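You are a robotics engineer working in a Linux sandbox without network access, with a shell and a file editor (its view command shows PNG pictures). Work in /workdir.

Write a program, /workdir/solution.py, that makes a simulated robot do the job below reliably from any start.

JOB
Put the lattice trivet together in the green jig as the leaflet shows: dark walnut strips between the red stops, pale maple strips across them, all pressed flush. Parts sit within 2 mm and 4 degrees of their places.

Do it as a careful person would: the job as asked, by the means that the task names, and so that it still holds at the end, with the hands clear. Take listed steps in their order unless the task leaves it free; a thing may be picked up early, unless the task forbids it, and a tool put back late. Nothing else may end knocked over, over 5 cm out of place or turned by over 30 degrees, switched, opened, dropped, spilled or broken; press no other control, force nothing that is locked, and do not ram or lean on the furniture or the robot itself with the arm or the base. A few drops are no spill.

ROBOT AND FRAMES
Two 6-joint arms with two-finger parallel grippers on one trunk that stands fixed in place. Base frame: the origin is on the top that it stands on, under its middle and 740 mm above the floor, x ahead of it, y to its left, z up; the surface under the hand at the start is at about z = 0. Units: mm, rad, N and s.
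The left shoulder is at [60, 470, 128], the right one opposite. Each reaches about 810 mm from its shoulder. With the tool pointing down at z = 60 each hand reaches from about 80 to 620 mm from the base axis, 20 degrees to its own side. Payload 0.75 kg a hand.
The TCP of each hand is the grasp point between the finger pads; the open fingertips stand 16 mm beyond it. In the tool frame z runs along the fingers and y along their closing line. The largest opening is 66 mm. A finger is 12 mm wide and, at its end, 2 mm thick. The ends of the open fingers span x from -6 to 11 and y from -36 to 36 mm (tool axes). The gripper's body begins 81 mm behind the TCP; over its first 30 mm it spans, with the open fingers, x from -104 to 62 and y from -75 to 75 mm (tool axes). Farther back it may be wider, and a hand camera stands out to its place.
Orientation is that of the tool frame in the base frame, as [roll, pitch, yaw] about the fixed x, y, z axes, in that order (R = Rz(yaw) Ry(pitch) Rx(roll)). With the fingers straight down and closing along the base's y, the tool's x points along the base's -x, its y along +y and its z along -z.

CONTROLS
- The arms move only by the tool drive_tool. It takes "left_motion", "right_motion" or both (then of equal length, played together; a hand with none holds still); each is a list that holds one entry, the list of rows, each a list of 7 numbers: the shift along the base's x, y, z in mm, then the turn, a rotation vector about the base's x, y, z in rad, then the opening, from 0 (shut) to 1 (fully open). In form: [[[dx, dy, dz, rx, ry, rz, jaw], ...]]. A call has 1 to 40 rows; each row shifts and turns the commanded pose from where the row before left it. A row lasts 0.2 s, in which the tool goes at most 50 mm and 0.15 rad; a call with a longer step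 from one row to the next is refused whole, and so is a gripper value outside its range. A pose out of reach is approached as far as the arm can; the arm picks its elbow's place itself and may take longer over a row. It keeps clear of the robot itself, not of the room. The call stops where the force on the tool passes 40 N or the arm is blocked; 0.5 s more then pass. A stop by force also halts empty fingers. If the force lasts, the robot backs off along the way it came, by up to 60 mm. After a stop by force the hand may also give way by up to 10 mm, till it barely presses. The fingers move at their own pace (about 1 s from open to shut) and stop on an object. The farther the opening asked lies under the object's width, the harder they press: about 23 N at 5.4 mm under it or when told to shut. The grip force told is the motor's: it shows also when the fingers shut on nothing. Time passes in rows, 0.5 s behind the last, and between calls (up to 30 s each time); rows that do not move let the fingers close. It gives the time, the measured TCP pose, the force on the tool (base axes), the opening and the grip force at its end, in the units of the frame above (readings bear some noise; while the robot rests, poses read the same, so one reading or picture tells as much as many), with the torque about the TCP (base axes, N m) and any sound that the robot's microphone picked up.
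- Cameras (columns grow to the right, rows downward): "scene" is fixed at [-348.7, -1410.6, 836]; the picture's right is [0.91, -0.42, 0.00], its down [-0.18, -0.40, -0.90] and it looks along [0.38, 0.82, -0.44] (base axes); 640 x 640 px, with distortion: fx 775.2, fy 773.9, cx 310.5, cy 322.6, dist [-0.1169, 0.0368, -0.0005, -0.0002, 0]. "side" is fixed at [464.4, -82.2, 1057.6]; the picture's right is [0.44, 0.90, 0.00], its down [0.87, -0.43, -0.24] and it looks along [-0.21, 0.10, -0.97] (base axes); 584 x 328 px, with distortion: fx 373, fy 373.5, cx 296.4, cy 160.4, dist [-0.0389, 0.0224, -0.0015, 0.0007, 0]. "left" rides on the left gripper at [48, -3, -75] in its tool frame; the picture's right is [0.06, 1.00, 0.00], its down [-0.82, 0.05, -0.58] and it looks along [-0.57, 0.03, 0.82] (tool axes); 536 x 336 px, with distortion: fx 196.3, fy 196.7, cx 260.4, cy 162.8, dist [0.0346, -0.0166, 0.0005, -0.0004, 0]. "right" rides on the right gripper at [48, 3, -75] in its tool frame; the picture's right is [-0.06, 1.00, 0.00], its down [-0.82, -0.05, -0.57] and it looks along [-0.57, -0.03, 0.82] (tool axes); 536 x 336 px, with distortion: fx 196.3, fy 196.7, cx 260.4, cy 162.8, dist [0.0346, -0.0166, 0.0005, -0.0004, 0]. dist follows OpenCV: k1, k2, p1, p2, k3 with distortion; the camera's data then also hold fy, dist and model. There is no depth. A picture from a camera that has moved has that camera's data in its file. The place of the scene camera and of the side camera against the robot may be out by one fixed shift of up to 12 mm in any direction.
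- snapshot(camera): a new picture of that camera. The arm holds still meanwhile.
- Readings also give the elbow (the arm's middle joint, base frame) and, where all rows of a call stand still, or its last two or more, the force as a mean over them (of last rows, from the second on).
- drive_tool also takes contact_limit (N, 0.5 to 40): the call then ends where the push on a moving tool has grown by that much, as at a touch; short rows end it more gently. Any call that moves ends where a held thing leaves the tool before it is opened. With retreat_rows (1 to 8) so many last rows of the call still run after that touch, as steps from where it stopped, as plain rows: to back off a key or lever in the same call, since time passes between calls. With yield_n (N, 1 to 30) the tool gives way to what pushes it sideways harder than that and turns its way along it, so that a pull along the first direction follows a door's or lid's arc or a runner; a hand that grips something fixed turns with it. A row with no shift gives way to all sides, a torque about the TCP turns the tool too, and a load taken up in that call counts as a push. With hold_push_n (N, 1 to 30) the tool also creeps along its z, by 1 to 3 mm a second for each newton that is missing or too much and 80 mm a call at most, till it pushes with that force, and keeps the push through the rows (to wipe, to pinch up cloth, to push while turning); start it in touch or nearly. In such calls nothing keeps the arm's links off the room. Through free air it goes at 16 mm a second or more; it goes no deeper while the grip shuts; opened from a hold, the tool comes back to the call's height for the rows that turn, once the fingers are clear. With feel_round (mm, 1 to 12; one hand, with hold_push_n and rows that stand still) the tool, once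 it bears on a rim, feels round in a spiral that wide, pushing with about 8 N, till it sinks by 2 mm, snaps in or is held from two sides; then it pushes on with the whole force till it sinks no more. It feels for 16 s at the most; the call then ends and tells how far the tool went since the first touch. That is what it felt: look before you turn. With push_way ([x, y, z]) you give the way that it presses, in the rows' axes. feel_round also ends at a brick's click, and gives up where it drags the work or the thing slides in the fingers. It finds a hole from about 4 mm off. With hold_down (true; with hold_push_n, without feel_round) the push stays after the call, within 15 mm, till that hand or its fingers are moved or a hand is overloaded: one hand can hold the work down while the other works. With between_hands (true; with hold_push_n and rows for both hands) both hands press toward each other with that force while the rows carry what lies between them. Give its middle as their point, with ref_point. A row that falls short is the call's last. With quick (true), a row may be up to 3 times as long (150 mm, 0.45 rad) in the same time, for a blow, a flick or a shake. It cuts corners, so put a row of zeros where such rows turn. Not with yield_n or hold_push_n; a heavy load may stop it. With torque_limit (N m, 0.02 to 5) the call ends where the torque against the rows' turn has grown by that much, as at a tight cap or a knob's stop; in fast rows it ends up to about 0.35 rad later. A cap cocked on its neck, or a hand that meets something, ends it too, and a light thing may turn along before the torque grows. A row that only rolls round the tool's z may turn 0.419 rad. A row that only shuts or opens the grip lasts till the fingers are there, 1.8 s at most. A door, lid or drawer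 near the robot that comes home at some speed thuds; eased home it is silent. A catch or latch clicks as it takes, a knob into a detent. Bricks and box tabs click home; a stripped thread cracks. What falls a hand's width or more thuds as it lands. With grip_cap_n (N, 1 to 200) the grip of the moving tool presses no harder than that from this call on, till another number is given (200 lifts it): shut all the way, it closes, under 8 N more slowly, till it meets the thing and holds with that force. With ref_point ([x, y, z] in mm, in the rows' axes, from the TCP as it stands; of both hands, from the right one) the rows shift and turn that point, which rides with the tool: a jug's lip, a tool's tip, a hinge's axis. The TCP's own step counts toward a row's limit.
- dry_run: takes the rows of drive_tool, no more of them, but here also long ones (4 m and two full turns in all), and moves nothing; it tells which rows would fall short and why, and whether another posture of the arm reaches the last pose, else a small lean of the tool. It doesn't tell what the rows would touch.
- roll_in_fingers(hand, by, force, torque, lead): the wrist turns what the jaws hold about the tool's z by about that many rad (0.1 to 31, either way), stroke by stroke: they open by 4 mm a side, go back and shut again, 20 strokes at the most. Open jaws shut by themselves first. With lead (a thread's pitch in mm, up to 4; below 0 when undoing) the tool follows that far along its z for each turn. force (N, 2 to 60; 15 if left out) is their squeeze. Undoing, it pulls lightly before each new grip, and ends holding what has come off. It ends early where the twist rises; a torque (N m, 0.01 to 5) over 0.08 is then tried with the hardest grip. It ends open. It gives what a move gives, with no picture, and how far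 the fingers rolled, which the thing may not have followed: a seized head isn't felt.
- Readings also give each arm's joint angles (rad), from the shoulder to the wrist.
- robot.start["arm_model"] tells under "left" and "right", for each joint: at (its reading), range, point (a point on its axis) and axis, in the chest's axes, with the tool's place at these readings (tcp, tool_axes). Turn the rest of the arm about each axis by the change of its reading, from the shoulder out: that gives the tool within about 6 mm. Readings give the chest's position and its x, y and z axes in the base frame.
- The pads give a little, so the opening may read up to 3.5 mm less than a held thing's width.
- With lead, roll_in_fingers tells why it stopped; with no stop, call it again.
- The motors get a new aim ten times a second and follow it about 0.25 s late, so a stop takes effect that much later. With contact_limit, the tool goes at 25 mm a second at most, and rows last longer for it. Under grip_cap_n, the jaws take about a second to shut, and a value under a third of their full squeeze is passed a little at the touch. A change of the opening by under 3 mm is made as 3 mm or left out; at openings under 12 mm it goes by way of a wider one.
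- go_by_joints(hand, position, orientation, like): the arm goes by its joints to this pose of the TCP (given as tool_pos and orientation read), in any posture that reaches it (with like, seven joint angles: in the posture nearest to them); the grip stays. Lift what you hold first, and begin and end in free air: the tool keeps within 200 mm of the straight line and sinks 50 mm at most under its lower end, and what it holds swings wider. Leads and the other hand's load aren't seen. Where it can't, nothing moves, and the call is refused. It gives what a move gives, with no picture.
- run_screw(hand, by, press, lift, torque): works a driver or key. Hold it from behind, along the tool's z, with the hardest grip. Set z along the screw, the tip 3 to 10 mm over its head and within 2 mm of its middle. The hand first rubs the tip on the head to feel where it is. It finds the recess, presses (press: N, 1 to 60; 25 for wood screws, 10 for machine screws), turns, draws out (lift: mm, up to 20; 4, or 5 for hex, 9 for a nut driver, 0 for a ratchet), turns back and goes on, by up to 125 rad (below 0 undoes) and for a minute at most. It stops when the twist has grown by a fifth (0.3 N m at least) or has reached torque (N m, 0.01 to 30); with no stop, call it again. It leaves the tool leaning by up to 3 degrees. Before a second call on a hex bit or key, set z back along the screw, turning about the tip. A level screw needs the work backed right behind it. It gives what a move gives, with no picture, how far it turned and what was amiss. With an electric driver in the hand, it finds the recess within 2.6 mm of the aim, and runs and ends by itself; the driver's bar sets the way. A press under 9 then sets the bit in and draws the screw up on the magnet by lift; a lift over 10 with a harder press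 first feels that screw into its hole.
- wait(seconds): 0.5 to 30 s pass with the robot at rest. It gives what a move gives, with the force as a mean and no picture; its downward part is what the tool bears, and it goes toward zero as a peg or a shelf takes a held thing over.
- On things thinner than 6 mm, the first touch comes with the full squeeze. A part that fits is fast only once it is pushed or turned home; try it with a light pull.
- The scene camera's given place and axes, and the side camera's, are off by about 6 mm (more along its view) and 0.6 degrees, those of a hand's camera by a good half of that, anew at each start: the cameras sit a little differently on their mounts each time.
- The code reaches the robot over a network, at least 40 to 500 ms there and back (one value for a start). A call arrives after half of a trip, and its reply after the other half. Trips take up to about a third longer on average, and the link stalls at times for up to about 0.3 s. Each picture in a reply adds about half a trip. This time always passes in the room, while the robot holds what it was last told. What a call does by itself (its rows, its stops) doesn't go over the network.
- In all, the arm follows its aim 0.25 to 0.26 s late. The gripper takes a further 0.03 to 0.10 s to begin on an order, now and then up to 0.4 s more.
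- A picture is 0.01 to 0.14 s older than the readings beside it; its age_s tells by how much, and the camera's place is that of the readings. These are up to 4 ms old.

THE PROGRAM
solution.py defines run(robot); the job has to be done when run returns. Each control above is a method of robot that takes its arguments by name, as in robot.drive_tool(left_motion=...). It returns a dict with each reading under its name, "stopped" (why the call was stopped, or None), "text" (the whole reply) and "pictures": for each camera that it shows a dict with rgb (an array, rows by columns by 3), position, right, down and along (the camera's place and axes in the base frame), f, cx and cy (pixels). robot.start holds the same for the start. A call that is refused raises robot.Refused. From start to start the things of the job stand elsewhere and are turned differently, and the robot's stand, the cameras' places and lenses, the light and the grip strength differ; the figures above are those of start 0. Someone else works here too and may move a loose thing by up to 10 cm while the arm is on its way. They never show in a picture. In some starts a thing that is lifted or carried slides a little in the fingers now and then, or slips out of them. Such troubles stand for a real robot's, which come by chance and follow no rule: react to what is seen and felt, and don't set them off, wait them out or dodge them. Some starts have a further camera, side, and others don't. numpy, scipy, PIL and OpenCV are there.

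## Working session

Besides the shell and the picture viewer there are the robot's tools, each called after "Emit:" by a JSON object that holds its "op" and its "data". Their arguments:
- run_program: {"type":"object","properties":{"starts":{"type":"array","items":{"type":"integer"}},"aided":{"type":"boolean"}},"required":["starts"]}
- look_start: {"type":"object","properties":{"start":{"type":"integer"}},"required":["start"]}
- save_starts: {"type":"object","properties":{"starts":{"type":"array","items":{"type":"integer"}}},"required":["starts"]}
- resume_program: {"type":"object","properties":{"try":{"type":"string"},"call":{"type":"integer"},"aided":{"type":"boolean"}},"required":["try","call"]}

Start 0 reads:
time: 0.0
left_tool_pos: [335.6, 250.2, 262.5]
left_orientation: [3.129, -0.014, 3.14]
left_ft_force: [1.3, -0.1, 0.4]
left_ft_torque: [0.0, 0.03, -0.01]
left_width: 66.1
left_finger_force: 0.1
left_joint angles: [0.674, -0.005, 0.0, 1.463, -0.002, 1.703, 0.67]
left_elbow: [105.0, 434.0, 428.0]
right_tool_pos: [338.8, -92.1, 210.1]
right_orientation: [-3.126, -0.01, -3.133]
right_ft_force: [-0.3, 0.6, -0.2]
right_ft_torque: [0.02, 0.01, 0.04]
right_width: 66.1
right_finger_force: 0.1
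right_joint angles: [0.935, 0.412, 0.0, 1.056, 0.0, 1.693, 0.925]
right_elbow: [163.9, -329.0, 379.0]
chest position: [-0.1, 0.1, 128.0]
chest axes: [[1.0, 0.0004, 0.0], [-0.0004, 1.0, 0.0], [0.0, 0.0, 1.0]]
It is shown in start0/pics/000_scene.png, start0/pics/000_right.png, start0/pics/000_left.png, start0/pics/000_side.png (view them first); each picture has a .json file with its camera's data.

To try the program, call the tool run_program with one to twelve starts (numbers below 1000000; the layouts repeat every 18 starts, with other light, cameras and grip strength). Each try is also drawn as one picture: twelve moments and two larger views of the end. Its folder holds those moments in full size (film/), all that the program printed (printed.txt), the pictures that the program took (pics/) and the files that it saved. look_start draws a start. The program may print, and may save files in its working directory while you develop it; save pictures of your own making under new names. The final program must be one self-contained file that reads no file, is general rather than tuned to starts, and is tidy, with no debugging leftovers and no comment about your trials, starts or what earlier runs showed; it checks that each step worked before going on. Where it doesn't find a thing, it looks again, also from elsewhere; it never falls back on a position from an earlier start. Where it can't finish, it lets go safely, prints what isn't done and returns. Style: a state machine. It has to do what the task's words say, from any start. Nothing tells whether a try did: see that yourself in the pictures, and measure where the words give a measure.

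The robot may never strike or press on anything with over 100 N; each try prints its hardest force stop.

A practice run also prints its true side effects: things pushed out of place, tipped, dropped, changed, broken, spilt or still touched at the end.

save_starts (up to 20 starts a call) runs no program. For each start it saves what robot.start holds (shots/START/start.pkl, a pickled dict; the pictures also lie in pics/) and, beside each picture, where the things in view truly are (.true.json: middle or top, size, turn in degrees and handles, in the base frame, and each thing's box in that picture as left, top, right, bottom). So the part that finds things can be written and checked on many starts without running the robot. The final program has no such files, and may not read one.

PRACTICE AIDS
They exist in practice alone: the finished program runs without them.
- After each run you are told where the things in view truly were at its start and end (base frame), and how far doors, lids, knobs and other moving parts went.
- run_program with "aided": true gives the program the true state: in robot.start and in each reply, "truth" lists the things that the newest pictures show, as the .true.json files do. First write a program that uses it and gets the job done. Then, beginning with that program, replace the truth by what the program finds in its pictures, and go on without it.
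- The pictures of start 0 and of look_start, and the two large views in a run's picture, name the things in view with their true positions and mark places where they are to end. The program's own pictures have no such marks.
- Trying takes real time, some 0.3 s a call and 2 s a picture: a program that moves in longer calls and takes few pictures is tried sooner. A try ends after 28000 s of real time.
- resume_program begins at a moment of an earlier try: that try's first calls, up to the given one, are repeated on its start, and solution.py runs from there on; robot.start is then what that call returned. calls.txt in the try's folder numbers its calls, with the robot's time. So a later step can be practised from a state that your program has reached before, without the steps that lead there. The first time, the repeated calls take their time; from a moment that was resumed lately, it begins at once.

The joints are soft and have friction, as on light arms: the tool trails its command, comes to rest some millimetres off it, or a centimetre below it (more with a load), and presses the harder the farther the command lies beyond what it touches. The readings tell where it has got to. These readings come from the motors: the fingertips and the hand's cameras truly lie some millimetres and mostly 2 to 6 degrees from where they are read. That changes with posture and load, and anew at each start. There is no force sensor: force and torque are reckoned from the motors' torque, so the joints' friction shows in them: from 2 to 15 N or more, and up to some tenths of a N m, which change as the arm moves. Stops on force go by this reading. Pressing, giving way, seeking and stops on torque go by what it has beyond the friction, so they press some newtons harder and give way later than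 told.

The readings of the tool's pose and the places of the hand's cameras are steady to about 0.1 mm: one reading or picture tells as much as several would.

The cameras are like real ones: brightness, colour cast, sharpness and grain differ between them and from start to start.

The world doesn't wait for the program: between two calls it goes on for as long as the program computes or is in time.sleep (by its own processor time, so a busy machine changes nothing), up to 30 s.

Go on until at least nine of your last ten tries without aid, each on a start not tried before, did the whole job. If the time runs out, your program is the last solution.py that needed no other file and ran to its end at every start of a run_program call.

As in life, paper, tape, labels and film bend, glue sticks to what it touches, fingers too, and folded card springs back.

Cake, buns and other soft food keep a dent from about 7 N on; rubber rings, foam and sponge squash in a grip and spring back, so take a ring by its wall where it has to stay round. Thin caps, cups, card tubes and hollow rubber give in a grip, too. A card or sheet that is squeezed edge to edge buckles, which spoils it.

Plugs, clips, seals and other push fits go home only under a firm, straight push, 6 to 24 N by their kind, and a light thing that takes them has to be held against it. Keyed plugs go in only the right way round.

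```bash
cd /workdir; ls -laR . | head -50; cat start0/pics/*.json; nproc; free -g; python3 -c "import cv2, numpy, scipy; print(cv2.__version__, numpy.__version__, scipy.__version__)"; python3 --version
```

```text
.:
total 16
drwxr-xr-x  4 agent agent 4096 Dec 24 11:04 .
drwxr-xr-x 22 root  root  4096 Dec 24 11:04 ..
drwxr-xr-x  2 agent agent 4096 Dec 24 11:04 pics
drwxr-xr-x  3 agent agent 4096 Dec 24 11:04 start0

./pics:
total 8
drwxr-xr-x 2 agent agent 4096 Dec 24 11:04 .
drwxr-xr-x 4 agent agent 4096 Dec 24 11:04 ..

./start0:
total 12
drwxr-xr-x 3 agent agent 4096 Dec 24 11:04 .
drwxr-xr-x 4 agent agent 4096 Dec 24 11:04 ..
drwxr-xr-x 2 agent agent 4096 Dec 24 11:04 pics

./start0/pics:
total 1364
drwxr-xr-x 2 agent agent   4096 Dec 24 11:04 .
drwxr-xr-x 3 agent agent   4096 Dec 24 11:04 ..
-rw-r--r-- 1 agent agent    272 Jan  1  1970 000_left.json
-rw-r--r-- 1 agent agent 244097 Jan  1  1970 000_left.png
-rw-r--r-- 1 agent agent    275 Jan  1  1970 000_right.json
-rw-r--r-- 1 agent agent 257426 Jan  1  1970 000_right.png
-rw-r--r-- 1 agent agent    278 Jan  1  1970 000_scene.json
-rw-r--r-- 1 agent agent 556973 Jan  1  1970 000_scene.png
-rw-r--r-- 1 agent agent    273 Jan  1  1970 000_side.json
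-rw-r--r-- 1 agent agent 309174 Jan  1  1970 000_side.png
{"position": [288.4, 246.3, 337.5], "right": [-0.0563, 0.9984, 0.0128], "down": [0.8242, 0.0392, 0.565], "along": [0.5635, 0.0424, -0.825], "f": 196.3, "cx": 260.4, "cy": 162.8, "fy": 196.7, "dist": [0.0346, -0.0166, 0.0005, -0.0004, 0], "model": "radial", "age_s": 0.036}{"position": [291.6, -87.6, 285.2], "right": [0.0518, 0.9985, -0.0162], "down": [0.8235, -0.0336, 0.5664], "along": [0.5651, -0.0426, -0.824], "f": 196.3, "cx": 260.4, "cy": 162.8, "fy": 196.7, "dist": [0.0346, -0.0166, 0.0005, -0.0004, 0], "model": "radial", "age_s": 0.038}{"position": [-348.7, -1410.6, 836.0], "right": [0.9087, -0.4175, 0.0], "down": [-0.1834, -0.3992, -0.8984], "along": [0.3751, 0.8163, -0.4393], "f": 775.2, "cx": 310.5, "cy": 322.6, "fy": 773.9, "dist": [-0.1169, 0.0368, -0.0005, -0.0002, 0], "model": "radial", "age_s": 0.031}{"position": [464.4, -82.2, 1057.6], "right": [0.4417, 0.8972, 0.0], "down": [0.8717, -0.4292, -0.2366], "along": [-0.2122, 0.1045, -0.9716], "f": 373.0, "cx": 296.4, "cy": 160.4, "fy": 373.5, "dist": [-0.0389, 0.0224, -0.0015, 0.0007, 0], "model": "radial", "age_s": 0.04}2
               total        used        free      shared  buff/cache   available
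Mem:               3           0           3           0           0           3
Swap:              0           0           0
4.12.0 2.3.5 1.16.1
Python 3.13.15
```

View /workdir/start0/pics/000_scene.png

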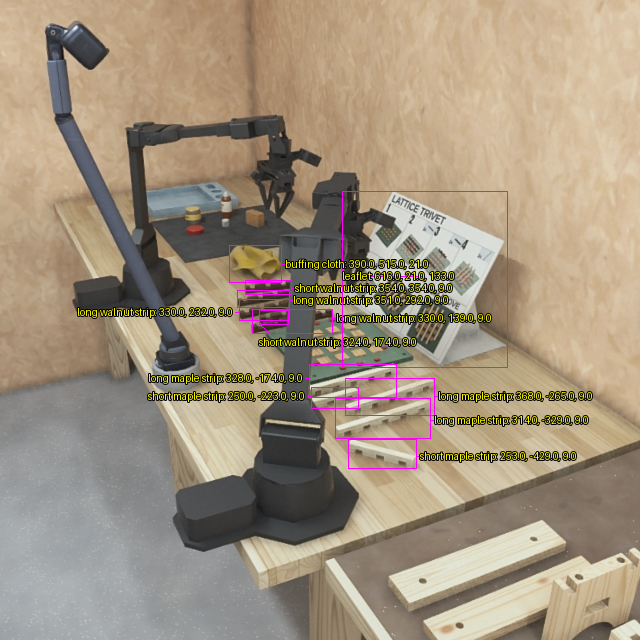

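View /workdir/start0/pics/000_right.png

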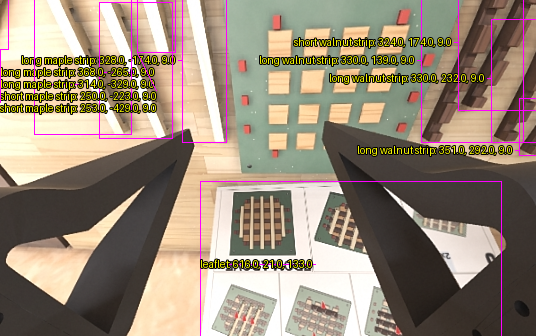

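View /workdir/start0/pics/000_left.png

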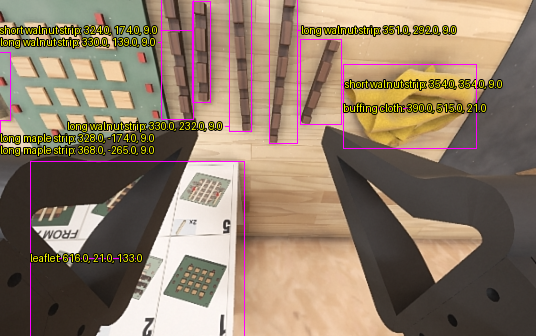

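View /workdir/start0/pics/000_side.png

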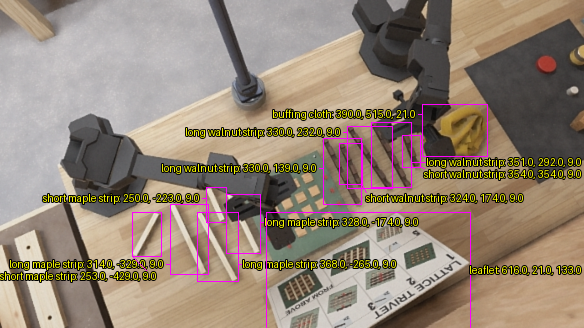

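Emit:
{"op": "save_starts", "data": {"starts": [0,1,2,3,4,5,6,7,8,9,10,11,12,13,14,15,16,17]}}

```text
shots/0: start.pkl, pics/000_scene.true.json, pics/000_right.true.json, pics/000_left.true.json, pics/000_side.true.json
shots/1: start.pkl, pics/000_scene.true.json, pics/000_right.true.json, pics/000_left.true.json, pics/000_side.true.json
shots/2: start.pkl, pics/000_scene.true.json, pics/000_right.true.json, pics/000_left.true.json, pics/000_side.true.json
shots/3: start.pkl, pics/000_scene.true.json, pics/000_right.true.json, pics/000_left.true.json, pics/000_side.true.json
shots/4: start.pkl, pics/000_scene.true.json, pics/000_right.true.json, pics/000_left.true.json, pics/000_side.true.json
shots/5: start.pkl, pics/000_scene.true.json, pics/000_right.true.json, pics/000_left.true.json, pics/000_side.true.json
shots/6: start.pkl, pics/000_scene.true.json, pics/000_right.true.json, pics/000_left.true.json, pics/000_side.true.json
shots/7: start.pkl, pics/000_scene.true.json, pics/000_right.true.json, pics/000_left.true.json, pics/000_side.true.json
shots/8: start.pkl, pics/000_scene.true.json, pics/000_right.true.json, pics/000_left.true.json, pics/000_side.true.json
shots/9: start.pkl, pics/000_scene.true.json, pics/000_right.true.json, pics/000_left.true.json, pics/000_side.true.json
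shots/10: start.pkl, pics/000_scene.true.json, pics/000_right.true.json, pics/000_left.true.json, pics/000_side.true.json
shots/11: start.pkl, pics/000_scene.true.json, pics/000_right.true.json, pics/000_left.true.json, pics/000_side.true.json
shots/12: start.pkl, pics/000_scene.true.json, pics/000_right.true.json, pics/000_left.true.json, pics/000_side.true.json
shots/13: start.pkl, pics/000_scene.true.json, pics/000_right.true.json, pics/000_left.true.json, pics/000_side.true.json
shots/14: start.pkl, pics/000_scene.true.json, pics/000_right.true.json, pics/000_left.true.json, pics/000_side.true.json
shots/15: start.pkl, pics/000_scene.true.json, pics/000_right.true.json, pics/000_left.true.json, pics/000_side.true.json
shots/16: start.pkl, pics/000_scene.true.json, pics/000_right.true.json, pics/000_left.true.json, pics/000_side.true.json
shots/17: start.pkl, pics/000_scene.true.json, pics/000_right.true.json, pics/000_left.true.json, pics/000_side.true.json
```

```bash
cd /workdir; ls shots/0 shots/0/pics; cat shots/0/pics/000_side.true.json; python3 -c "
import pickle
d=pickle.load(open('shots/0/start.pkl','rb'))
for k,v in d.items():
    if k=='pictures':
        for c,p in v.items(): print(c,{a:(b if a!='rgb' else b.shape) for a,b in p.items()})
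    else: print(k,repr(v))
"
```

```text
shots/0:
pics
start.pkl

shots/0/pics:
000_left.json
000_left.png
000_left.true.json
000_right.json
000_right.png
000_right.true.json
000_scene.json
000_scene.png
000_scene.true.json
000_side.json
000_side.png
000_side.true.json
{"time_s": 0.0, "things": [{"name": "long walnut strip", "centre": [330.0, 139.0, 9.0], "size": [208.0, 14.0, 18.0], "yaw": 0.0, "tilt": 0, "foot_top_z": [0.0, 18.0], "box": [323, 138, 361, 204]}, {"name": "long walnut strip", "centre": [330.0, 232.0, 9.0], "size": [208.0, 14.0, 18.0], "yaw": 5.0, "tilt": 0, "foot_top_z": [0.0, 18.0], "box": [347, 126, 392, 188]}, {"name": "long walnut strip", "centre": [351.0, 292.0, 9.0], "size": [208.0, 14.0, 18.0], "yaw": -1.0, "tilt": 0, "foot_top_z": [0.0, 18.0], "box": [371, 122, 411, 187]}, {"name": "short walnut strip", "centre": [324.0, 174.0, 9.0], "size": [124.0, 14.0, 18.0], "yaw": -3.0, "tilt": 0, "foot_top_z": [0.0, 18.0], "box": [339, 143, 362, 184]}, {"name": "short walnut strip", "centre": [354.0, 354.0, 9.0], "size": [124.0, 14.0, 18.0], "yaw": -9.0, "tilt": 0, "foot_top_z": [0.0, 18.0], "box": [402, 135, 420, 167]}, {"name": "long maple strip", "centre": [328.0, -174.0, 9.0], "size": [208.0, 14.0, 18.0], "yaw": 1.0, "tilt": 0, "foot_top_z": [0.0, 18.0], "box": [226, 194, 260, 253]}, {"name": "long maple strip", "centre": [368.0, -265.0, 9.0], "size": [208.0, 14.0, 18.0], "yaw": 5.0, "tilt": 0, "foot_top_z": [0.0, 18.0], "box": [197, 212, 238, 281]}, {"name": "long maple strip", "centre": [314.0, -329.0, 9.0], "size": [208.0, 14.0, 18.0], "yaw": 2.0, "tilt": 0, "foot_top_z": [0.0, 18.0], "box": [170, 204, 208, 274]}, {"name": "short maple strip", "centre": [250.0, -223.0, 9.0], "size": [124.0, 14.0, 18.0], "yaw": -180.0, "tilt": 0, "foot_top_z": [0.0, 18.0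], "box": [206, 187, 226, 222]}, {"name": "short maple strip", "centre": [253.0, -429.0, 9.0], "size": [124.0, 14.0, 18.0], "yaw": 129.0, "tilt": 0, "foot_top_z": [0.0, 18.0], "box": [132, 212, 161, 256]}, {"name": "leaflet", "centre": [616.0, 21.0, 133.0], "size": [420.0, 193.0, 265.0], "yaw": -86.0, "tilt": 0, "foot_top_z": [0.0, 265.0], "box": [266, 212, 470, 331]}, {"name": "buffing cloth", "centre": [390.0, 515.0, 21.0], "corners": [[326.0, 577.0, 28.0], [355.0, 395.0, 10.0], [457.0, 490.0, 19.0], [413.0, 589.0, 1.0]], "top_z": 59.0, "own_corners": [[401.0, 512.0, 1.0], [413.0, 589.0, 1.0], [316.0, 529.0, 1.0], [355.0, 395.0, 10.0]], "lies_open": 0.19, "box": [422, 104, 487, 156]}]}stopped None
text 'time: 0.0\nleft_tool_pos: [335.6, 250.2, 262.5]\nleft_orientation: [3.129, -0.014, 3.14]\nleft_ft_force: [1.3, -0.1, 0.4]\nleft_ft_torque: [0.0, 0.03, -0.01]\nleft_width: 66.1\nleft_finger_force: 0.1\nleft_joint angles: [0.674, -0.005, 0.0, 1.463, -0.002, 1.703, 0.67]\nleft_elbow: [105.0, 434.0, 428.0]\nright_tool_pos: [338.8, -92.1, 210.1]\nright_orientation: [-3.126, -0.01, -3.133]\nright_ft_force: [-0.3, 0.6, -0.2]\nright_ft_torque: [0.02, 0.01, 0.04]\nright_width: 66.1\nright_finger_force: 0.1\nright_joint angles: [0.935, 0.412, 0.0, 1.056, 0.0, 1.693, 0.925]\nright_elbow: [163.9, -329.0, 379.0]\nchest position: [-0.1, 0.1, 128.0]\nchest axes: [[1.0, 0.0004, 0.0], [-0.0004, 1.0, 0.0], [0.0, 0.0, 1.0]]'
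time 0.0
left_tool_pos [335.6, 250.2, 262.5]
left_orientation [3.129, -0.014, 3.14]
left_ft_force [1.3, -0.1, 0.4]
left_ft_torque [0.0, 0.03, -0.01]
left_width 66.1
left_finger_force 0.1
left_joint angles [0.674, -0.005, 0.0, 1.463, -0.002, 1.703, 0.67]
left_elbow [105.0, 434.0, 428.0]
right_tool_pos [338.8, -92.1, 210.1]
right_orientation [-3.126, -0.01, -3.133]
right_ft_force [-0.3, 0.6, -0.2]
right_ft_torque [0.02, 0.01, 0.04]
right_width 66.1
right_finger_force 0.1
right_joint angles [0.935, 0.412, 0.0, 1.056, 0.0, 1.693, 0.925]
right_elbow [163.9, -329.0, 379.0]
chest position [-0.1, 0.1, 128.0]
chest axes [[1.0, 0.0004, 0.0], [-0.0004, 1.0, 0.0], [0.0, 0.0, 1.0]]
scene {'position': array([ -348.7, -1410.6,   836. ]), 'right': array([ 0.9087, -0.4175,  0.    ]), 'down': array([-0.1834, -0.3992, -0.8984]), 'along': array([ 0.3751,  0.8163, -0.4393]), 'f': 775.2, 'cx': 310.5, 'cy': 322.6, 'fy': 773.9, 'dist': array([-0.1169,  0.0368, -0.0005, -0.0002,  0.    ]), 'model': 'radial', 'age_s': 0.031, 'rgb': (640, 640, 3)}
right {'position': array([291.6, -87.6, 285.2]), 'right': array([ 0.0518,  0.9985, -0.0162]), 'down': array([ 0.8235, -0.0336,  0.5664]), 'along': array([ 0.5651, -0.0426, -0.824 ]), 'f': 196.3, 'cx': 260.4, 'cy': 162.8, 'fy': 196.7, 'dist': array([ 0.0346, -0.0166,  0.0005, -0.0004,  0.    ]), 'model': 'radial', 'age_s': 0.038, 'rgb': (336, 536, 3)}
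left {'position': array([288.4, 246.3, 337.5]), 'right': array([-0.0563,  0.9984,  0.0128]), 'down': array([0.8242, 0.0392, 0.565 ]), 'along': array([ 0.5635,  0.0424, -0.825 ]), 'f': 196.3, 'cx': 260.4, 'cy': 162.8, 'fy': 196.7, 'dist': array([ 0.0346, -0.0166,  0.0005, -0.0004,  0.    ]), 'model': 'radial', 'age_s': 0.036, 'rgb': (336, 536, 3)}
side {'position': array([ 464.4,  -82.2, 1057.6]), 'right': array([0.4417, 0.8972, 0.    ]), 'down': array([ 0.8717, -0.4292, -0.2366]), 'along': array([-0.2122,  0.1045, -0.9716]), 'f': 373.0, 'cx': 296.4, 'cy': 160.4, 'fy': 373.5, 'dist': array([-0.0389,  0.0224, -0.0015,  0.0007,  0.    ]), 'model': 'radial', 'age_s': 0.04, 'rgb': (328, 584, 3)}
arm_model {'left': {'at': [0.67387, -0.00489, 0.0, 1.46206, -0.00087, 1.70292, 0.67003], 'range': [[-3.05433, 3.05433], [-1.81514, 1.22173], [0.0, 0.0], [0.03491, 3.10669], [-3.05433, 3.05433], [-1.8326, 2.19911], [-3.05433, 3.05433]], 'point': [[60.0, 470.0, -48.0], [60.0, 470.0, 0.0], [60.0, 470.0, 0.0], [105.4, 433.8, 300.3], [260.7, 309.8, 323.0], [338.3, 247.8, 334.3], [336.8, 249.0, 229.6]], 'axis': [[0.0, 0.0, -1.0], [0.624, 0.7814, 0.0], [0.0, 0.0, 0.0], [0.624, 0.7814, 0.0], [-0.7764, 0.62, -0.1134], [0.6239, 0.7815, 0.0009], [0.0139, -0.0122, 0.9998]], 'slides': [False, False, False, False, False, False, False], 'tcp': [335.6, 250.2, 134.6], 'tool_axes': [[-0.9999, 0.0028, 0.0131], [0.003, 0.9999, 0.0122], [-0.0131, 0.0122, -0.9998]]}, 'right': {'at': [0.93515, 0.41225, 0.0, 1.05592, 0.00035, 1.69314, 0.92572], 'range': [[-3.05433, 3.05433], [-1.81514, 1.22173], [0.0, 0.0], [0.03491, 3.10669], [-3.05433, 3.05433], [-1.8326, 2.19911], [-3.05433, 3.05433]], 'point': [[60.0, -470.0, -48.0], [60.0, -470.0, 0.0], [60.0, -470.0, 0.0], [163.8, -329.4, 251.0], [281.9, -169.3, 271.5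], [340.9, -89.2, 281.8], [339.7, -90.9, 177.0]], 'axis': [[0.0, 0.0, 1.0], [-0.8047, 0.5937, 0.0], [0.0, 0.0, 0.0], [-0.8047, 0.5937, 0.0], [0.5906, 0.8004, 0.1024], [-0.8047, 0.5937, 0.0003], [-0.012, -0.0157, -0.9998]], 'slides': [False, False, False, False, False, False, False], 'tcp': [338.6, -92.4, 82.1], 'tool_axes': [[-0.9999, -0.0086, 0.0113], [-0.0087, 0.9998, -0.0156], [-0.0112, -0.0157, -0.9998]]}}
```

```bash
cd /workdir; mkdir -p tmp; python3 -c "
import pickle, cv2, numpy as np, json
for s in range(18):
    d=pickle.load(open(f'shots/{s}/start.pkl','rb'))
    print(s, list(d['pictures']), d['left_tool_pos'], d['right_tool_pos'], d['chest position'], d['chest axes'][0])
    seen={}
    for c in d['pictures']:
        for t in json.load(open(f'shots/{s}/pics/000_{c}.true.json'))['things']:
            seen[(t['name'],tuple(t['centre']))]=t
    for k,t in sorted(seen.items(), key=lambda kv: kv[0][1][1]): print('    ',t['name'],t['centre'],t.get('size'),t.get('yaw'),t.get('tilt'))
"
```

```text
0 ['scene', 'right', 'left', 'side'] [335.6, 250.2, 262.5] [338.8, -92.1, 210.1] [-0.1, 0.1, 128.0] [1.0, 0.0004, 0.0]
     short maple strip [253.0, -429.0, 9.0] [124.0, 14.0, 18.0] 129.0 0
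     long maple strip [314.0, -329.0, 9.0] [208.0, 14.0, 18.0] 2.0 0
     long maple strip [368.0, -265.0, 9.0] [208.0, 14.0, 18.0] 5.0 0
     short maple strip [250.0, -223.0, 9.0] [124.0, 14.0, 18.0] -180.0 0
     long maple strip [328.0, -174.0, 9.0] [208.0, 14.0, 18.0] 1.0 0
     leaflet [616.0, 21.0, 133.0] [420.0, 193.0, 265.0] -86.0 0
     long walnut strip [330.0, 139.0, 9.0] [208.0, 14.0, 18.0] 0.0 0
     short walnut strip [324.0, 174.0, 9.0] [124.0, 14.0, 18.0] -3.0 0
     long walnut strip [330.0, 232.0, 9.0] [208.0, 14.0, 18.0] 5.0 0
     long walnut strip [351.0, 292.0, 9.0] [208.0, 14.0, 18.0] -1.0 0
     short walnut strip [354.0, 354.0, 9.0] [124.0, 14.0, 18.0] -9.0 0
     buffing cloth [390.0, 515.0, 21.0] None None None
1 ['scene', 'right', 'left', 'side'] [376.5, 251.8, 211.4] [326.9, -129.7, 210.8] [0.0, 0.2, 128.0] [1.0, 0.0, 0.0]
     short maple strip [268.0, -394.0, 9.0] [124.0, 14.0, 18.0] 4.0 0
     long maple strip [359.0, -321.0, 9.0] [208.0, 14.0, 18.0] 0.0 0
     long maple strip [371.0, -288.0, 9.0] [208.0, 14.0, 18.0] 0.0 0
     short maple strip [427.0, -186.0, 9.0] [124.0, 14.0, 18.0] -11.0 0
     long maple strip [231.0, -164.0, 9.0] [208.0, 14.0, 18.0] -10.0 0
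     leaflet [631.0, -3.0, 133.0] [420.0, 193.0, 265.0] -89.0 0
     long walnut strip [412.0, 144.0, 9.0] [208.0, 14.0, 18.0] 1.0 0
     short walnut strip [324.0, 179.0, 9.0] [124.0, 14.0, 18.0] -2.0 0
     long walnut strip [402.0, 230.0, 9.0] [208.0, 14.0, 18.0] 2.0 0
     long walnut strip [338.0, 289.0, 9.0] [208.0, 14.0, 18.0] -2.0 0
     short walnut strip [428.0, 343.0, 9.0] [124.0, 14.0, 18.0] 11.0 0
     buffing cloth [390.0, 515.0, 21.0] None None None
2 ['scene', 'right', 'left', 'side'] [371.6, 190.0, 210.4] [331.8, -116.8, 251.9] [0.1, 0.1, 128.1] [1.0, 0.0004, 0.0]
     short maple strip [340.0, -470.0, 9.0] [124.0, 14.0, 18.0] -120.0 0
     long maple strip [208.0, -340.0, 9.0] [208.0, 14.0, 18.0] 1.0 0
     long maple strip [267.0, -279.0, 9.0] [208.0, 14.0, 18.0] 0.0 0
     short maple strip [175.0, -237.0, 9.0] [124.0, 14.0, 18.0] -6.0 0
     long maple strip [143.0, -183.0, 9.0] [208.0, 14.0, 18.0] -10.0 0
     leaflet [517.0, 42.0, 133.0] [420.0, 193.0, 265.0] -86.0 0
     long walnut strip [188.0, 138.0, 9.0] [208.0, 14.0, 18.0] 10.0 0
     short walnut strip [212.0, 198.0, 9.0] [124.0, 14.0, 18.0] 1.0 0
     long walnut strip [276.0, 240.0, 9.0] [208.0, 14.0, 18.0] -5.0 0
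     long walnut strip [226.0, 282.0, 9.0] [208.0, 14.0, 18.0] -1.0 0
     short walnut strip [304.0, 324.0, 9.0] [124.0, 14.0, 18.0] 11.0 0
     buffing cloth [290.0, 515.0, 21.0] None None None
3 ['scene', 'right', 'left', 'side'] [284.8, 48.2, 260.2] [363.1, -203.8, 211.5] [-0.0, 0.1, 128.0] [1.0, 0.0, 0.0]
     short maple strip [417.0, -584.0, 9.0] [124.0, 14.0, 18.0] -143.0 0
     long maple strip [407.0, -451.0, 9.0] [208.0, 14.0, 18.0] -12.0 0
     long maple strip [344.0, -386.0, 9.0] [208.0, 14.0, 18.0] -2.0 0
     short maple strip [302.0, -347.0, 9.0] [124.0, 14.0, 18.0] 2.0 0
     long maple strip [301.0, -275.0, 9.0] [208.0, 14.0, 18.0] -11.0 0
     leaflet [622.0, -125.0, 133.0] [420.0, 193.0, 265.0] -90.0 0
     long walnut strip [366.0, 39.0, 9.0] [208.0, 14.0, 18.0] 0.0 0
     short walnut strip [393.0, 89.0, 9.0] [124.0, 14.0, 18.0] -6.0 0
     long walnut strip [403.0, 137.0, 9.0] [208.0, 14.0, 18.0] -1.0 0
     long walnut strip [333.0, 191.0, 9.0] [208.0, 14.0, 18.0] 3.0 0
     short walnut strip [478.0, 258.0, 9.0] [124.0, 14.0, 18.0] -1.0 0
     buffing cloth [390.0, 415.0, 21.0] None None None
4 ['scene', 'right', 'left', 'side'] [348.8, 48.6, 208.9] [364.5, -373.5, 282.1] [0.2, -0.2, 128.0] [1.0, 0.0004, 0.0]
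     short maple strip [363.0, -616.0, 9.0] [124.0, 14.0, 18.0] -5.0 0
     long maple strip [391.0, -493.0, 9.0] [208.0, 14.0, 18.0] 13.0 0
     long maple strip [394.0, -433.0, 9.0] [208.0, 14.0, 18.0] 1.0 0
     short maple strip [392.0, -384.0, 9.0] [124.0, 14.0, 18.0] -5.0 0
     long maple strip [308.0, -328.0, 9.0] [208.0, 14.0, 18.0] -11.0 0
     leaflet [619.0, -159.0, 133.0] [420.0, 193.0, 265.0] -94.0 0
     long walnut strip [321.0, -7.0, 9.0] [208.0, 14.0, 18.0] 6.0 0
     short walnut strip [392.0, 34.0, 9.0] [124.0, 14.0, 18.0] 0.0 0
     long walnut strip [352.0, 98.0, 9.0] [208.0, 14.0, 18.0] -2.0 0
     long walnut strip [359.0, 131.0, 9.0] [208.0, 14.0, 18.0] 0.0 0
     short walnut strip [245.0, 170.0, 9.0] [124.0, 14.0, 18.0] -3.0 0
     buffing cloth [390.0, 365.0, 21.0] None None None
5 ['scene', 'right', 'left', 'side'] [446.9, 344.0, 210.7] [346.6, -58.9, 231.8] [0.1, -0.1, 128.1] [1.0, 0.0, 0.0]
     short maple strip [363.0, -406.0, 9.0] [124.0, 14.0, 18.0] -24.0 0
     long maple strip [348.0, -301.0, 9.0] [208.0, 14.0, 18.0] -4.0 0
     long maple strip [381.0, -220.0, 9.0] [208.0, 14.0, 18.0] -4.0 0
     short maple strip [457.0, -181.0, 9.0] [124.0, 14.0, 18.0] 0.0 0
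     long maple strip [367.0, -134.0, 9.0] [208.0, 14.0, 18.0] 0.0 0
     leaflet [627.0, 73.0, 133.0] [420.0, 193.0, 265.0] -91.0 0
     long walnut strip [384.0, 206.0, 9.0] [208.0, 14.0, 18.0] 177.0 0
     short walnut strip [334.0, 257.0, 9.0] [124.0, 14.0, 18.0] -4.0 0
     long walnut strip [360.0, 293.0, 9.0] [208.0, 14.0, 18.0] 1.0 0
     long walnut strip [428.0, 348.0, 9.0] [208.0, 14.0, 18.0] 0.0 0
     short walnut strip [433.0, 434.0, 9.0] [124.0, 14.0, 18.0] 10.0 0
     buffing cloth [390.0, 565.0, 21.0] None None None
6 ['scene', 'right', 'left', 'side'] [333.1, 115.3, 210.4] [315.7, -155.7, 211.0] [0.1, -0.1, 127.9] [1.0, 0.0004, 0.0]
     short maple strip [317.0, -426.0, 9.0] [124.0, 14.0, 18.0] 14.0 0
     long maple strip [255.0, -379.0, 9.0] [208.0, 14.0, 18.0] -2.0 0
     long maple strip [242.0, -330.0, 9.0] [208.0, 14.0, 18.0] -6.0 0
     short maple strip [250.0, -281.0, 9.0] [124.0, 14.0, 18.0] -1.0 0
     long maple strip [237.0, -245.0, 9.0] [208.0, 14.0, 18.0] 0.0 0
     leaflet [530.0, -131.0, 133.0] [420.0, 193.0, 265.0] -90.0 0
     long walnut strip [260.0, 89.0, 9.0] [208.0, 14.0, 18.0] -3.0 0
     short walnut strip [236.0, 135.0, 9.0] [124.0, 14.0, 18.0] 10.0 0
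     long walnut strip [313.0, 190.0, 9.0] [208.0, 14.0, 18.0] -4.0 0
     long walnut strip [296.0, 226.0, 9.0] [208.0, 14.0, 18.0] 0.0 0
     short walnut strip [296.0, 286.0, 9.0] [124.0, 14.0, 18.0] -13.0 0
     buffing cloth [290.0, 465.0, 21.0] None None None
7 ['scene', 'right', 'left', 'side'] [356.1, 300.6, 285.0] [287.0, -14.3, 208.8] [-0.1, 0.0, 128.0] [1.0, 0.0, 0.0]
     short maple strip [385.0, -364.0, 9.0] [124.0, 14.0, 18.0] -120.0 0
     long maple strip [359.0, -271.0, 9.0] [208.0, 14.0, 18.0] 0.0 0
     long maple strip [371.0, -235.0, 9.0] [208.0, 14.0, 18.0] 2.0 0
     short maple strip [284.0, -185.0, 9.0] [124.0, 14.0, 18.0] 4.0 0
     long maple strip [330.0, -136.0, 9.0] [208.0, 14.0, 18.0] 3.0 0
     leaflet [630.0, 20.0, 133.0] [420.0, 193.0, 265.0] -89.0 0
     long walnut strip [358.0, 200.0, 9.0] [208.0, 14.0, 18.0] -4.0 0
     short walnut strip [322.0, 261.0, 9.0] [124.0, 14.0, 18.0] -1.0 0
     long walnut strip [321.0, 298.0, 9.0] [208.0, 14.0, 18.0] -1.0 0
     long walnut strip [360.0, 341.0, 9.0] [208.0, 14.0, 18.0] 2.0 0
     short walnut strip [278.0, 398.0, 9.0] [124.0, 14.0, 18.0] -17.0 0
     buffing cloth [390.0, 565.0, 21.0] None None None
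8 ['scene', 'right', 'left', 'side'] [272.6, 227.1, 318.3] [342.5, -76.3, 209.7] [-0.1, -0.0, 128.1] [1.0, 0.0004, 0.0]
     short maple strip [350.0, -337.0, 9.0] [124.0, 14.0, 18.0] -27.0 0
     long maple strip [359.0, -263.0, 9.0] [208.0, 14.0, 18.0] 2.0 0
     long maple strip [357.0, -225.0, 9.0] [208.0, 14.0, 18.0] 2.0 0
     short maple strip [382.0, -172.0, 9.0] [124.0, 14.0, 18.0] 9.0 0
     long maple strip [341.0, -127.0, 9.0] [208.0, 14.0, 18.0] 0.0 0
     leaflet [622.0, 53.0, 133.0] [420.0, 193.0, 265.0] -89.0 0
     long walnut strip [363.0, 203.0, 9.0] [208.0, 14.0, 18.0] -4.0 0
     short walnut strip [357.0, 246.0, 9.0] [124.0, 14.0, 18.0] -2.0 0
     long walnut strip [278.0, 284.0, 9.0] [208.0, 14.0, 18.0] 2.0 0
     long walnut strip [416.0, 335.0, 9.0] [208.0, 14.0, 18.0] 1.0 0
     short walnut strip [442.0, 417.0, 9.0] [124.0, 14.0, 18.0] 25.0 0
9 ['scene', 'right', 'left', 'side'] [368.2, 197.0, 211.3] [311.8, -165.4, 234.5] [-0.0, -0.1, 128.3] [1.0, 0.0004, 0.0]
     short maple strip [354.0, -471.0, 9.0] [124.0, 14.0, 18.0] -167.0 0
     long maple strip [257.0, -397.0, 9.0] [208.0, 14.0, 18.0] -4.0 0
     long maple strip [342.0, -317.0, 9.0] [208.0, 14.0, 18.0] -3.0 0
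     short maple strip [349.0, -274.0, 9.0] [124.0, 14.0, 18.0] -1.0 0
     long maple strip [271.0, -217.0, 9.0] [208.0, 14.0, 18.0] 0.0 0
     leaflet [580.0, -114.0, 133.0] [420.0, 193.0, 265.0] -89.0 0
     long walnut strip [359.0, 95.0, 9.0] [208.0, 14.0, 18.0] -7.0 0
     short walnut strip [335.0, 145.0, 9.0] [124.0, 14.0, 18.0] 2.0 0
     long walnut strip [290.0, 196.0, 9.0] [208.0, 14.0, 18.0] -3.0 0
     long walnut strip [345.0, 243.0, 9.0] [208.0, 14.0, 18.0] 0.0 0
     short walnut strip [425.0, 294.0, 9.0] [124.0, 14.0, 18.0] 16.0 0
     buffing cloth [340.0, 465.0, 21.0] None None None
10 ['scene', 'right', 'left', 'side'] [342.8, 81.3, 210.1] [295.7, -193.2, 283.6] [0.1, -0.0, 128.0] [1.0, 0.0004, 0.0]
     short maple strip [301.0, -487.0, 9.0] [124.0, 14.0, 18.0] -33.0 0
     long maple strip [317.0, -419.0, 9.0] [208.0, 14.0, 18.0] -1.0 0
     long maple strip [223.0, -377.0, 9.0] [208.0, 14.0, 18.0] 2.0 0
     short maple strip [286.0, -339.0, 9.0] [124.0, 14.0, 18.0] -3.0 0
     long maple strip [274.0, -283.0, 9.0] [208.0, 14.0, 18.0] -8.0 0
     leaflet [517.0, -183.0, 133.0] [420.0, 193.0, 265.0] -90.0 0
     long walnut strip [284.0, 46.0, 9.0] [208.0, 14.0, 18.0] -4.0 0
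     short walnut strip [207.0, 89.0, 9.0] [124.0, 14.0, 18.0] 6.0 0
     long walnut strip [269.0, 130.0, 9.0] [208.0, 14.0, 18.0] 1.0 0
     long walnut strip [331.0, 174.0, 9.0] [208.0, 14.0, 18.0] -1.0 0
     short walnut strip [276.0, 259.0, 9.0] [124.0, 14.0, 18.0] 13.0 0
     buffing cloth [290.0, 415.0, 21.0] None None None
11 ['scene', 'right', 'left', 'side'] [379.6, 173.7, 210.8] [327.2, -131.2, 251.7] [0.0, -0.0, 128.1] [1.0, 0.0004, 0.0]
     short maple strip [408.0, -511.0, 9.0] [124.0, 14.0, 18.0] 152.0 0
     long maple strip [268.0, -405.0, 9.0] [208.0, 14.0, 18.0] -17.0 0
     long maple strip [212.0, -336.0, 9.0] [208.0, 14.0, 18.0] 1.0 0
     short maple strip [228.0, -277.0, 9.0] [124.0, 14.0, 18.0] 5.0 0
     long maple strip [321.0, -236.0, 9.0] [208.0, 14.0, 18.0] 0.0 0
     leaflet [567.0, -61.0, 133.0] [420.0, 193.0, 265.0] -89.0 0
     long walnut strip [298.0, 96.0, 9.0] [208.0, 14.0, 18.0] -173.0 0
     short walnut strip [296.0, 146.0, 9.0] [124.0, 14.0, 18.0] 4.0 0
     long walnut strip [286.0, 191.0, 9.0] [208.0, 14.0, 18.0] 178.0 0
     long walnut strip [363.0, 234.0, 9.0] [208.0, 14.0, 18.0] 177.0 0
     short walnut strip [391.0, 315.0, 9.0] [124.0, 14.0, 18.0] 17.0 0
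     buffing cloth [340.0, 465.0, 21.0] None None None
12 ['scene', 'right', 'left', 'side'] [332.9, 117.4, 254.2] [325.0, -135.7, 235.8] [0.0, 0.1, 128.0] [1.0, 0.0004, 0.0]
     short maple strip [353.0, -464.0, 9.0] [124.0, 14.0, 18.0] -42.0 0
     long maple strip [267.0, -374.0, 9.0] [208.0, 14.0, 18.0] -8.0 0
     long maple strip [348.0, -316.0, 9.0] [208.0, 14.0, 18.0] 180.0 0
     short maple strip [300.0, -281.0, 9.0] [124.0, 14.0, 18.0] -1.0 0
     long maple strip [327.0, -241.0, 9.0] [208.0, 14.0, 18.0] 6.0 0
     leaflet [575.0, -37.0, 133.0] [420.0, 193.0, 265.0] -89.0 0
     long walnut strip [315.0, 89.0, 9.0] [208.0, 14.0, 18.0] -2.0 0
     short walnut strip [305.0, 132.0, 9.0] [124.0, 14.0, 18.0] -4.0 0
     long walnut strip [233.0, 199.0, 9.0] [208.0, 14.0, 18.0] 0.0 0
     long walnut strip [302.0, 238.0, 9.0] [208.0, 14.0, 18.0] 4.0 0
     short walnut strip [399.0, 295.0, 9.0] [124.0, 14.0, 18.0] 168.0 0
     buffing cloth [340.0, 465.0, 21.0] None None None
13 ['scene', 'right', 'left', 'side'] [318.9, 152.2, 233.9] [345.0, -65.5, 209.1] [0.0, 0.0, 127.9] [1.0, 0.0004, 0.0]
     short maple strip [315.0, -381.0, 9.0] [124.0, 14.0, 18.0] -15.0 0
     long maple strip [302.0, -333.0, 9.0] [208.0, 14.0, 18.0] 2.0 0
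     long maple strip [311.0, -278.0, 9.0] [208.0, 14.0, 18.0] -5.0 0
     short maple strip [331.0, -235.0, 9.0] [124.0, 14.0, 18.0] 3.0 0
     long maple strip [316.0, -188.0, 9.0] [208.0, 14.0, 18.0] 5.0 0
     leaflet [566.0, -76.0, 133.0] [420.0, 193.0, 265.0] -88.0 0
     long walnut strip [338.0, 143.0, 9.0] [208.0, 14.0, 18.0] -8.0 0
     short walnut strip [300.0, 191.0, 9.0] [124.0, 14.0, 18.0] -1.0 0
     long walnut strip [265.0, 232.0, 9.0] [208.0, 14.0, 18.0] -4.0 0
     long walnut strip [368.0, 283.0, 9.0] [208.0, 14.0, 18.0] 5.0 0
     short walnut strip [230.0, 362.0, 9.0] [124.0, 14.0, 18.0] 32.0 0
     buffing cloth [340.0, 515.0, 21.0] None None None
14 ['scene', 'right', 'left', 'side'] [330.4, 124.9, 210.2] [328.5, -125.9, 210.2] [0.1, -0.0, 128.1] [1.0, 0.0, 0.0]
     short maple strip [231.0, -520.0, 9.0] [124.0, 14.0, 18.0] 77.0 0
     long maple strip [327.0, -403.0, 9.0] [208.0, 14.0, 18.0] -2.0 0
     long maple strip [232.0, -335.0, 9.0] [208.0, 14.0, 18.0] -1.0 0
     short maple strip [317.0, -300.0, 9.0] [124.0, 14.0, 18.0] 3.0 0
     long maple strip [311.0, -228.0, 9.0] [208.0, 14.0, 18.0] 0.0 0
     leaflet [563.0, -172.0, 133.0] [420.0, 193.0, 265.0] -89.0 0
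     long walnut strip [195.0, 92.0, 9.0] [208.0, 14.0, 18.0] 2.0 0
     short walnut strip [222.0, 137.0, 9.0] [124.0, 14.0, 18.0] -8.0 0
     long walnut strip [342.0, 181.0, 9.0] [208.0, 14.0, 18.0] -3.0 0
     long walnut strip [289.0, 221.0, 9.0] [208.0, 14.0, 18.0] 0.0 0
     short walnut strip [251.0, 300.0, 9.0] [124.0, 14.0, 18.0] 162.0 0
     buffing cloth [340.0, 465.0, 21.0] None None None
15 ['scene', 'right', 'left', 'side'] [379.2, 174.4, 210.8] [364.5, -201.4, 210.9] [-0.2, 0.0, 128.0] [1.0, 0.0004, 0.0]
     short maple strip [246.0, -446.0, 9.0] [124.0, 14.0, 18.0] -114.0 0
     long maple strip [260.0, -355.0, 9.0] [208.0, 14.0, 18.0] 0.0 0
     long maple strip [175.0, -317.0, 9.0] [208.0, 14.0, 18.0] -2.0 0
     short maple strip [326.0, -268.0, 9.0] [124.0, 14.0, 18.0] 7.0 0
     long maple strip [206.0, -222.0, 9.0] [208.0, 14.0, 18.0] -2.0 0
     leaflet [530.0, -94.0, 133.0] [420.0, 193.0, 265.0] -90.0 0
     long walnut strip [189.0, 81.0, 9.0] [208.0, 14.0, 18.0] 5.0 0
     short walnut strip [278.0, 126.0, 9.0] [124.0, 14.0, 18.0] 2.0 0
     long walnut strip [234.0, 191.0, 9.0] [208.0, 14.0, 18.0] 0.0 0
     long walnut strip [219.0, 229.0, 9.0] [208.0, 14.0, 18.0] 2.0 0
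     short walnut strip [300.0, 295.0, 9.0] [124.0, 14.0, 18.0] 32.0 0
     buffing cloth [290.0, 465.0, 21.0] None None None
16 ['scene', 'right', 'left', 'side'] [339.2, 96.0, 210.0] [300.0, -187.8, 301.7] [-0.0, -0.0, 128.0] [1.0, 0.0004, 0.0]
     short maple strip [486.0, -545.0, 9.0] [124.0, 14.0, 18.0] 7.0 0
     long maple strip [348.0, -434.0, 9.0] [208.0, 14.0, 18.0] 11.0 0
     long maple strip [475.0, -381.0, 9.0] [208.0, 14.0, 18.0] 2.0 0
     short maple strip [303.0, -336.0, 9.0] [124.0, 14.0, 18.0] -2.0 0
     long maple strip [348.0, -288.0, 9.0] [208.0, 14.0, 18.0] 1.0 0
     leaflet [623.0, -54.0, 133.0] [420.0, 193.0, 265.0] -92.0 0
     long walnut strip [317.0, 37.0, 9.0] [208.0, 14.0, 18.0] 8.0 0
     short walnut strip [292.0, 87.0, 9.0] [124.0, 14.0, 18.0] 2.0 0
     long walnut strip [380.0, 133.0, 9.0] [208.0, 14.0, 18.0] 3.0 0
     long walnut strip [355.0, 185.0, 9.0] [208.0, 14.0, 18.0] -3.0 0
     short walnut strip [284.0, 255.0, 9.0] [124.0, 14.0, 18.0] 15.0 0
     buffing cloth [390.0, 415.0, 21.0] None None None
17 ['scene', 'right', 'left', 'side'] [348.1, 286.6, 212.2] [347.2, -53.8, 209.5] [-0.2, -0.1, 127.9] [1.0, 0.0, 0.0]
     short maple strip [295.0, -433.0, 9.0] [124.0, 14.0, 18.0] 125.0 0
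     long maple strip [268.0, -326.0, 9.0] [208.0, 14.0, 18.0] -4.0 0
     long maple strip [223.0, -268.0, 9.0] [208.0, 14.0, 18.0] -1.0 0
     short maple strip [224.0, -226.0, 9.0] [124.0, 14.0, 18.0] -1.0 0
     long maple strip [249.0, -184.0, 9.0] [208.0, 14.0, 18.0] 5.0 0
     leaflet [520.0, -13.0, 133.0] [420.0, 193.0, 265.0] -86.0 0
     long walnut strip [290.0, 150.0, 9.0] [208.0, 14.0, 18.0] -5.0 0
     short walnut strip [250.0, 191.0, 9.0] [124.0, 14.0, 18.0] -1.0 0
     long walnut strip [261.0, 229.0, 9.0] [208.0, 14.0, 18.0] -3.0 0
     long walnut strip [242.0, 275.0, 9.0] [208.0, 14.0, 18.0] -6.0 0
     short walnut strip [173.0, 376.0, 9.0] [124.0, 14.0, 18.0] 7.0 0
     buffing cloth [290.0, 515.0, 21.0] None None None
```

```bash
cd /workdir; python3 -c "
import pickle, cv2, numpy as np, json
d=pickle.load(open('shots/0/start.pkl','rb'))
im=d['pictures']['scene']['rgb'][170:480,220:530,::-1]
cv2.imwrite('tmp/a.png',cv2.resize(im,None,fx=4,fy=4,interpolation=cv2.INTER_CUBIC))
im=d['pictures']['right']['rgb'][::-1,::-1,::-1]
cv2.imwrite('tmp/b.png',cv2.resize(im,None,fx=3,fy=3,interpolation=cv2.INTER_CUBIC))
"
```

```text
(no output)
```

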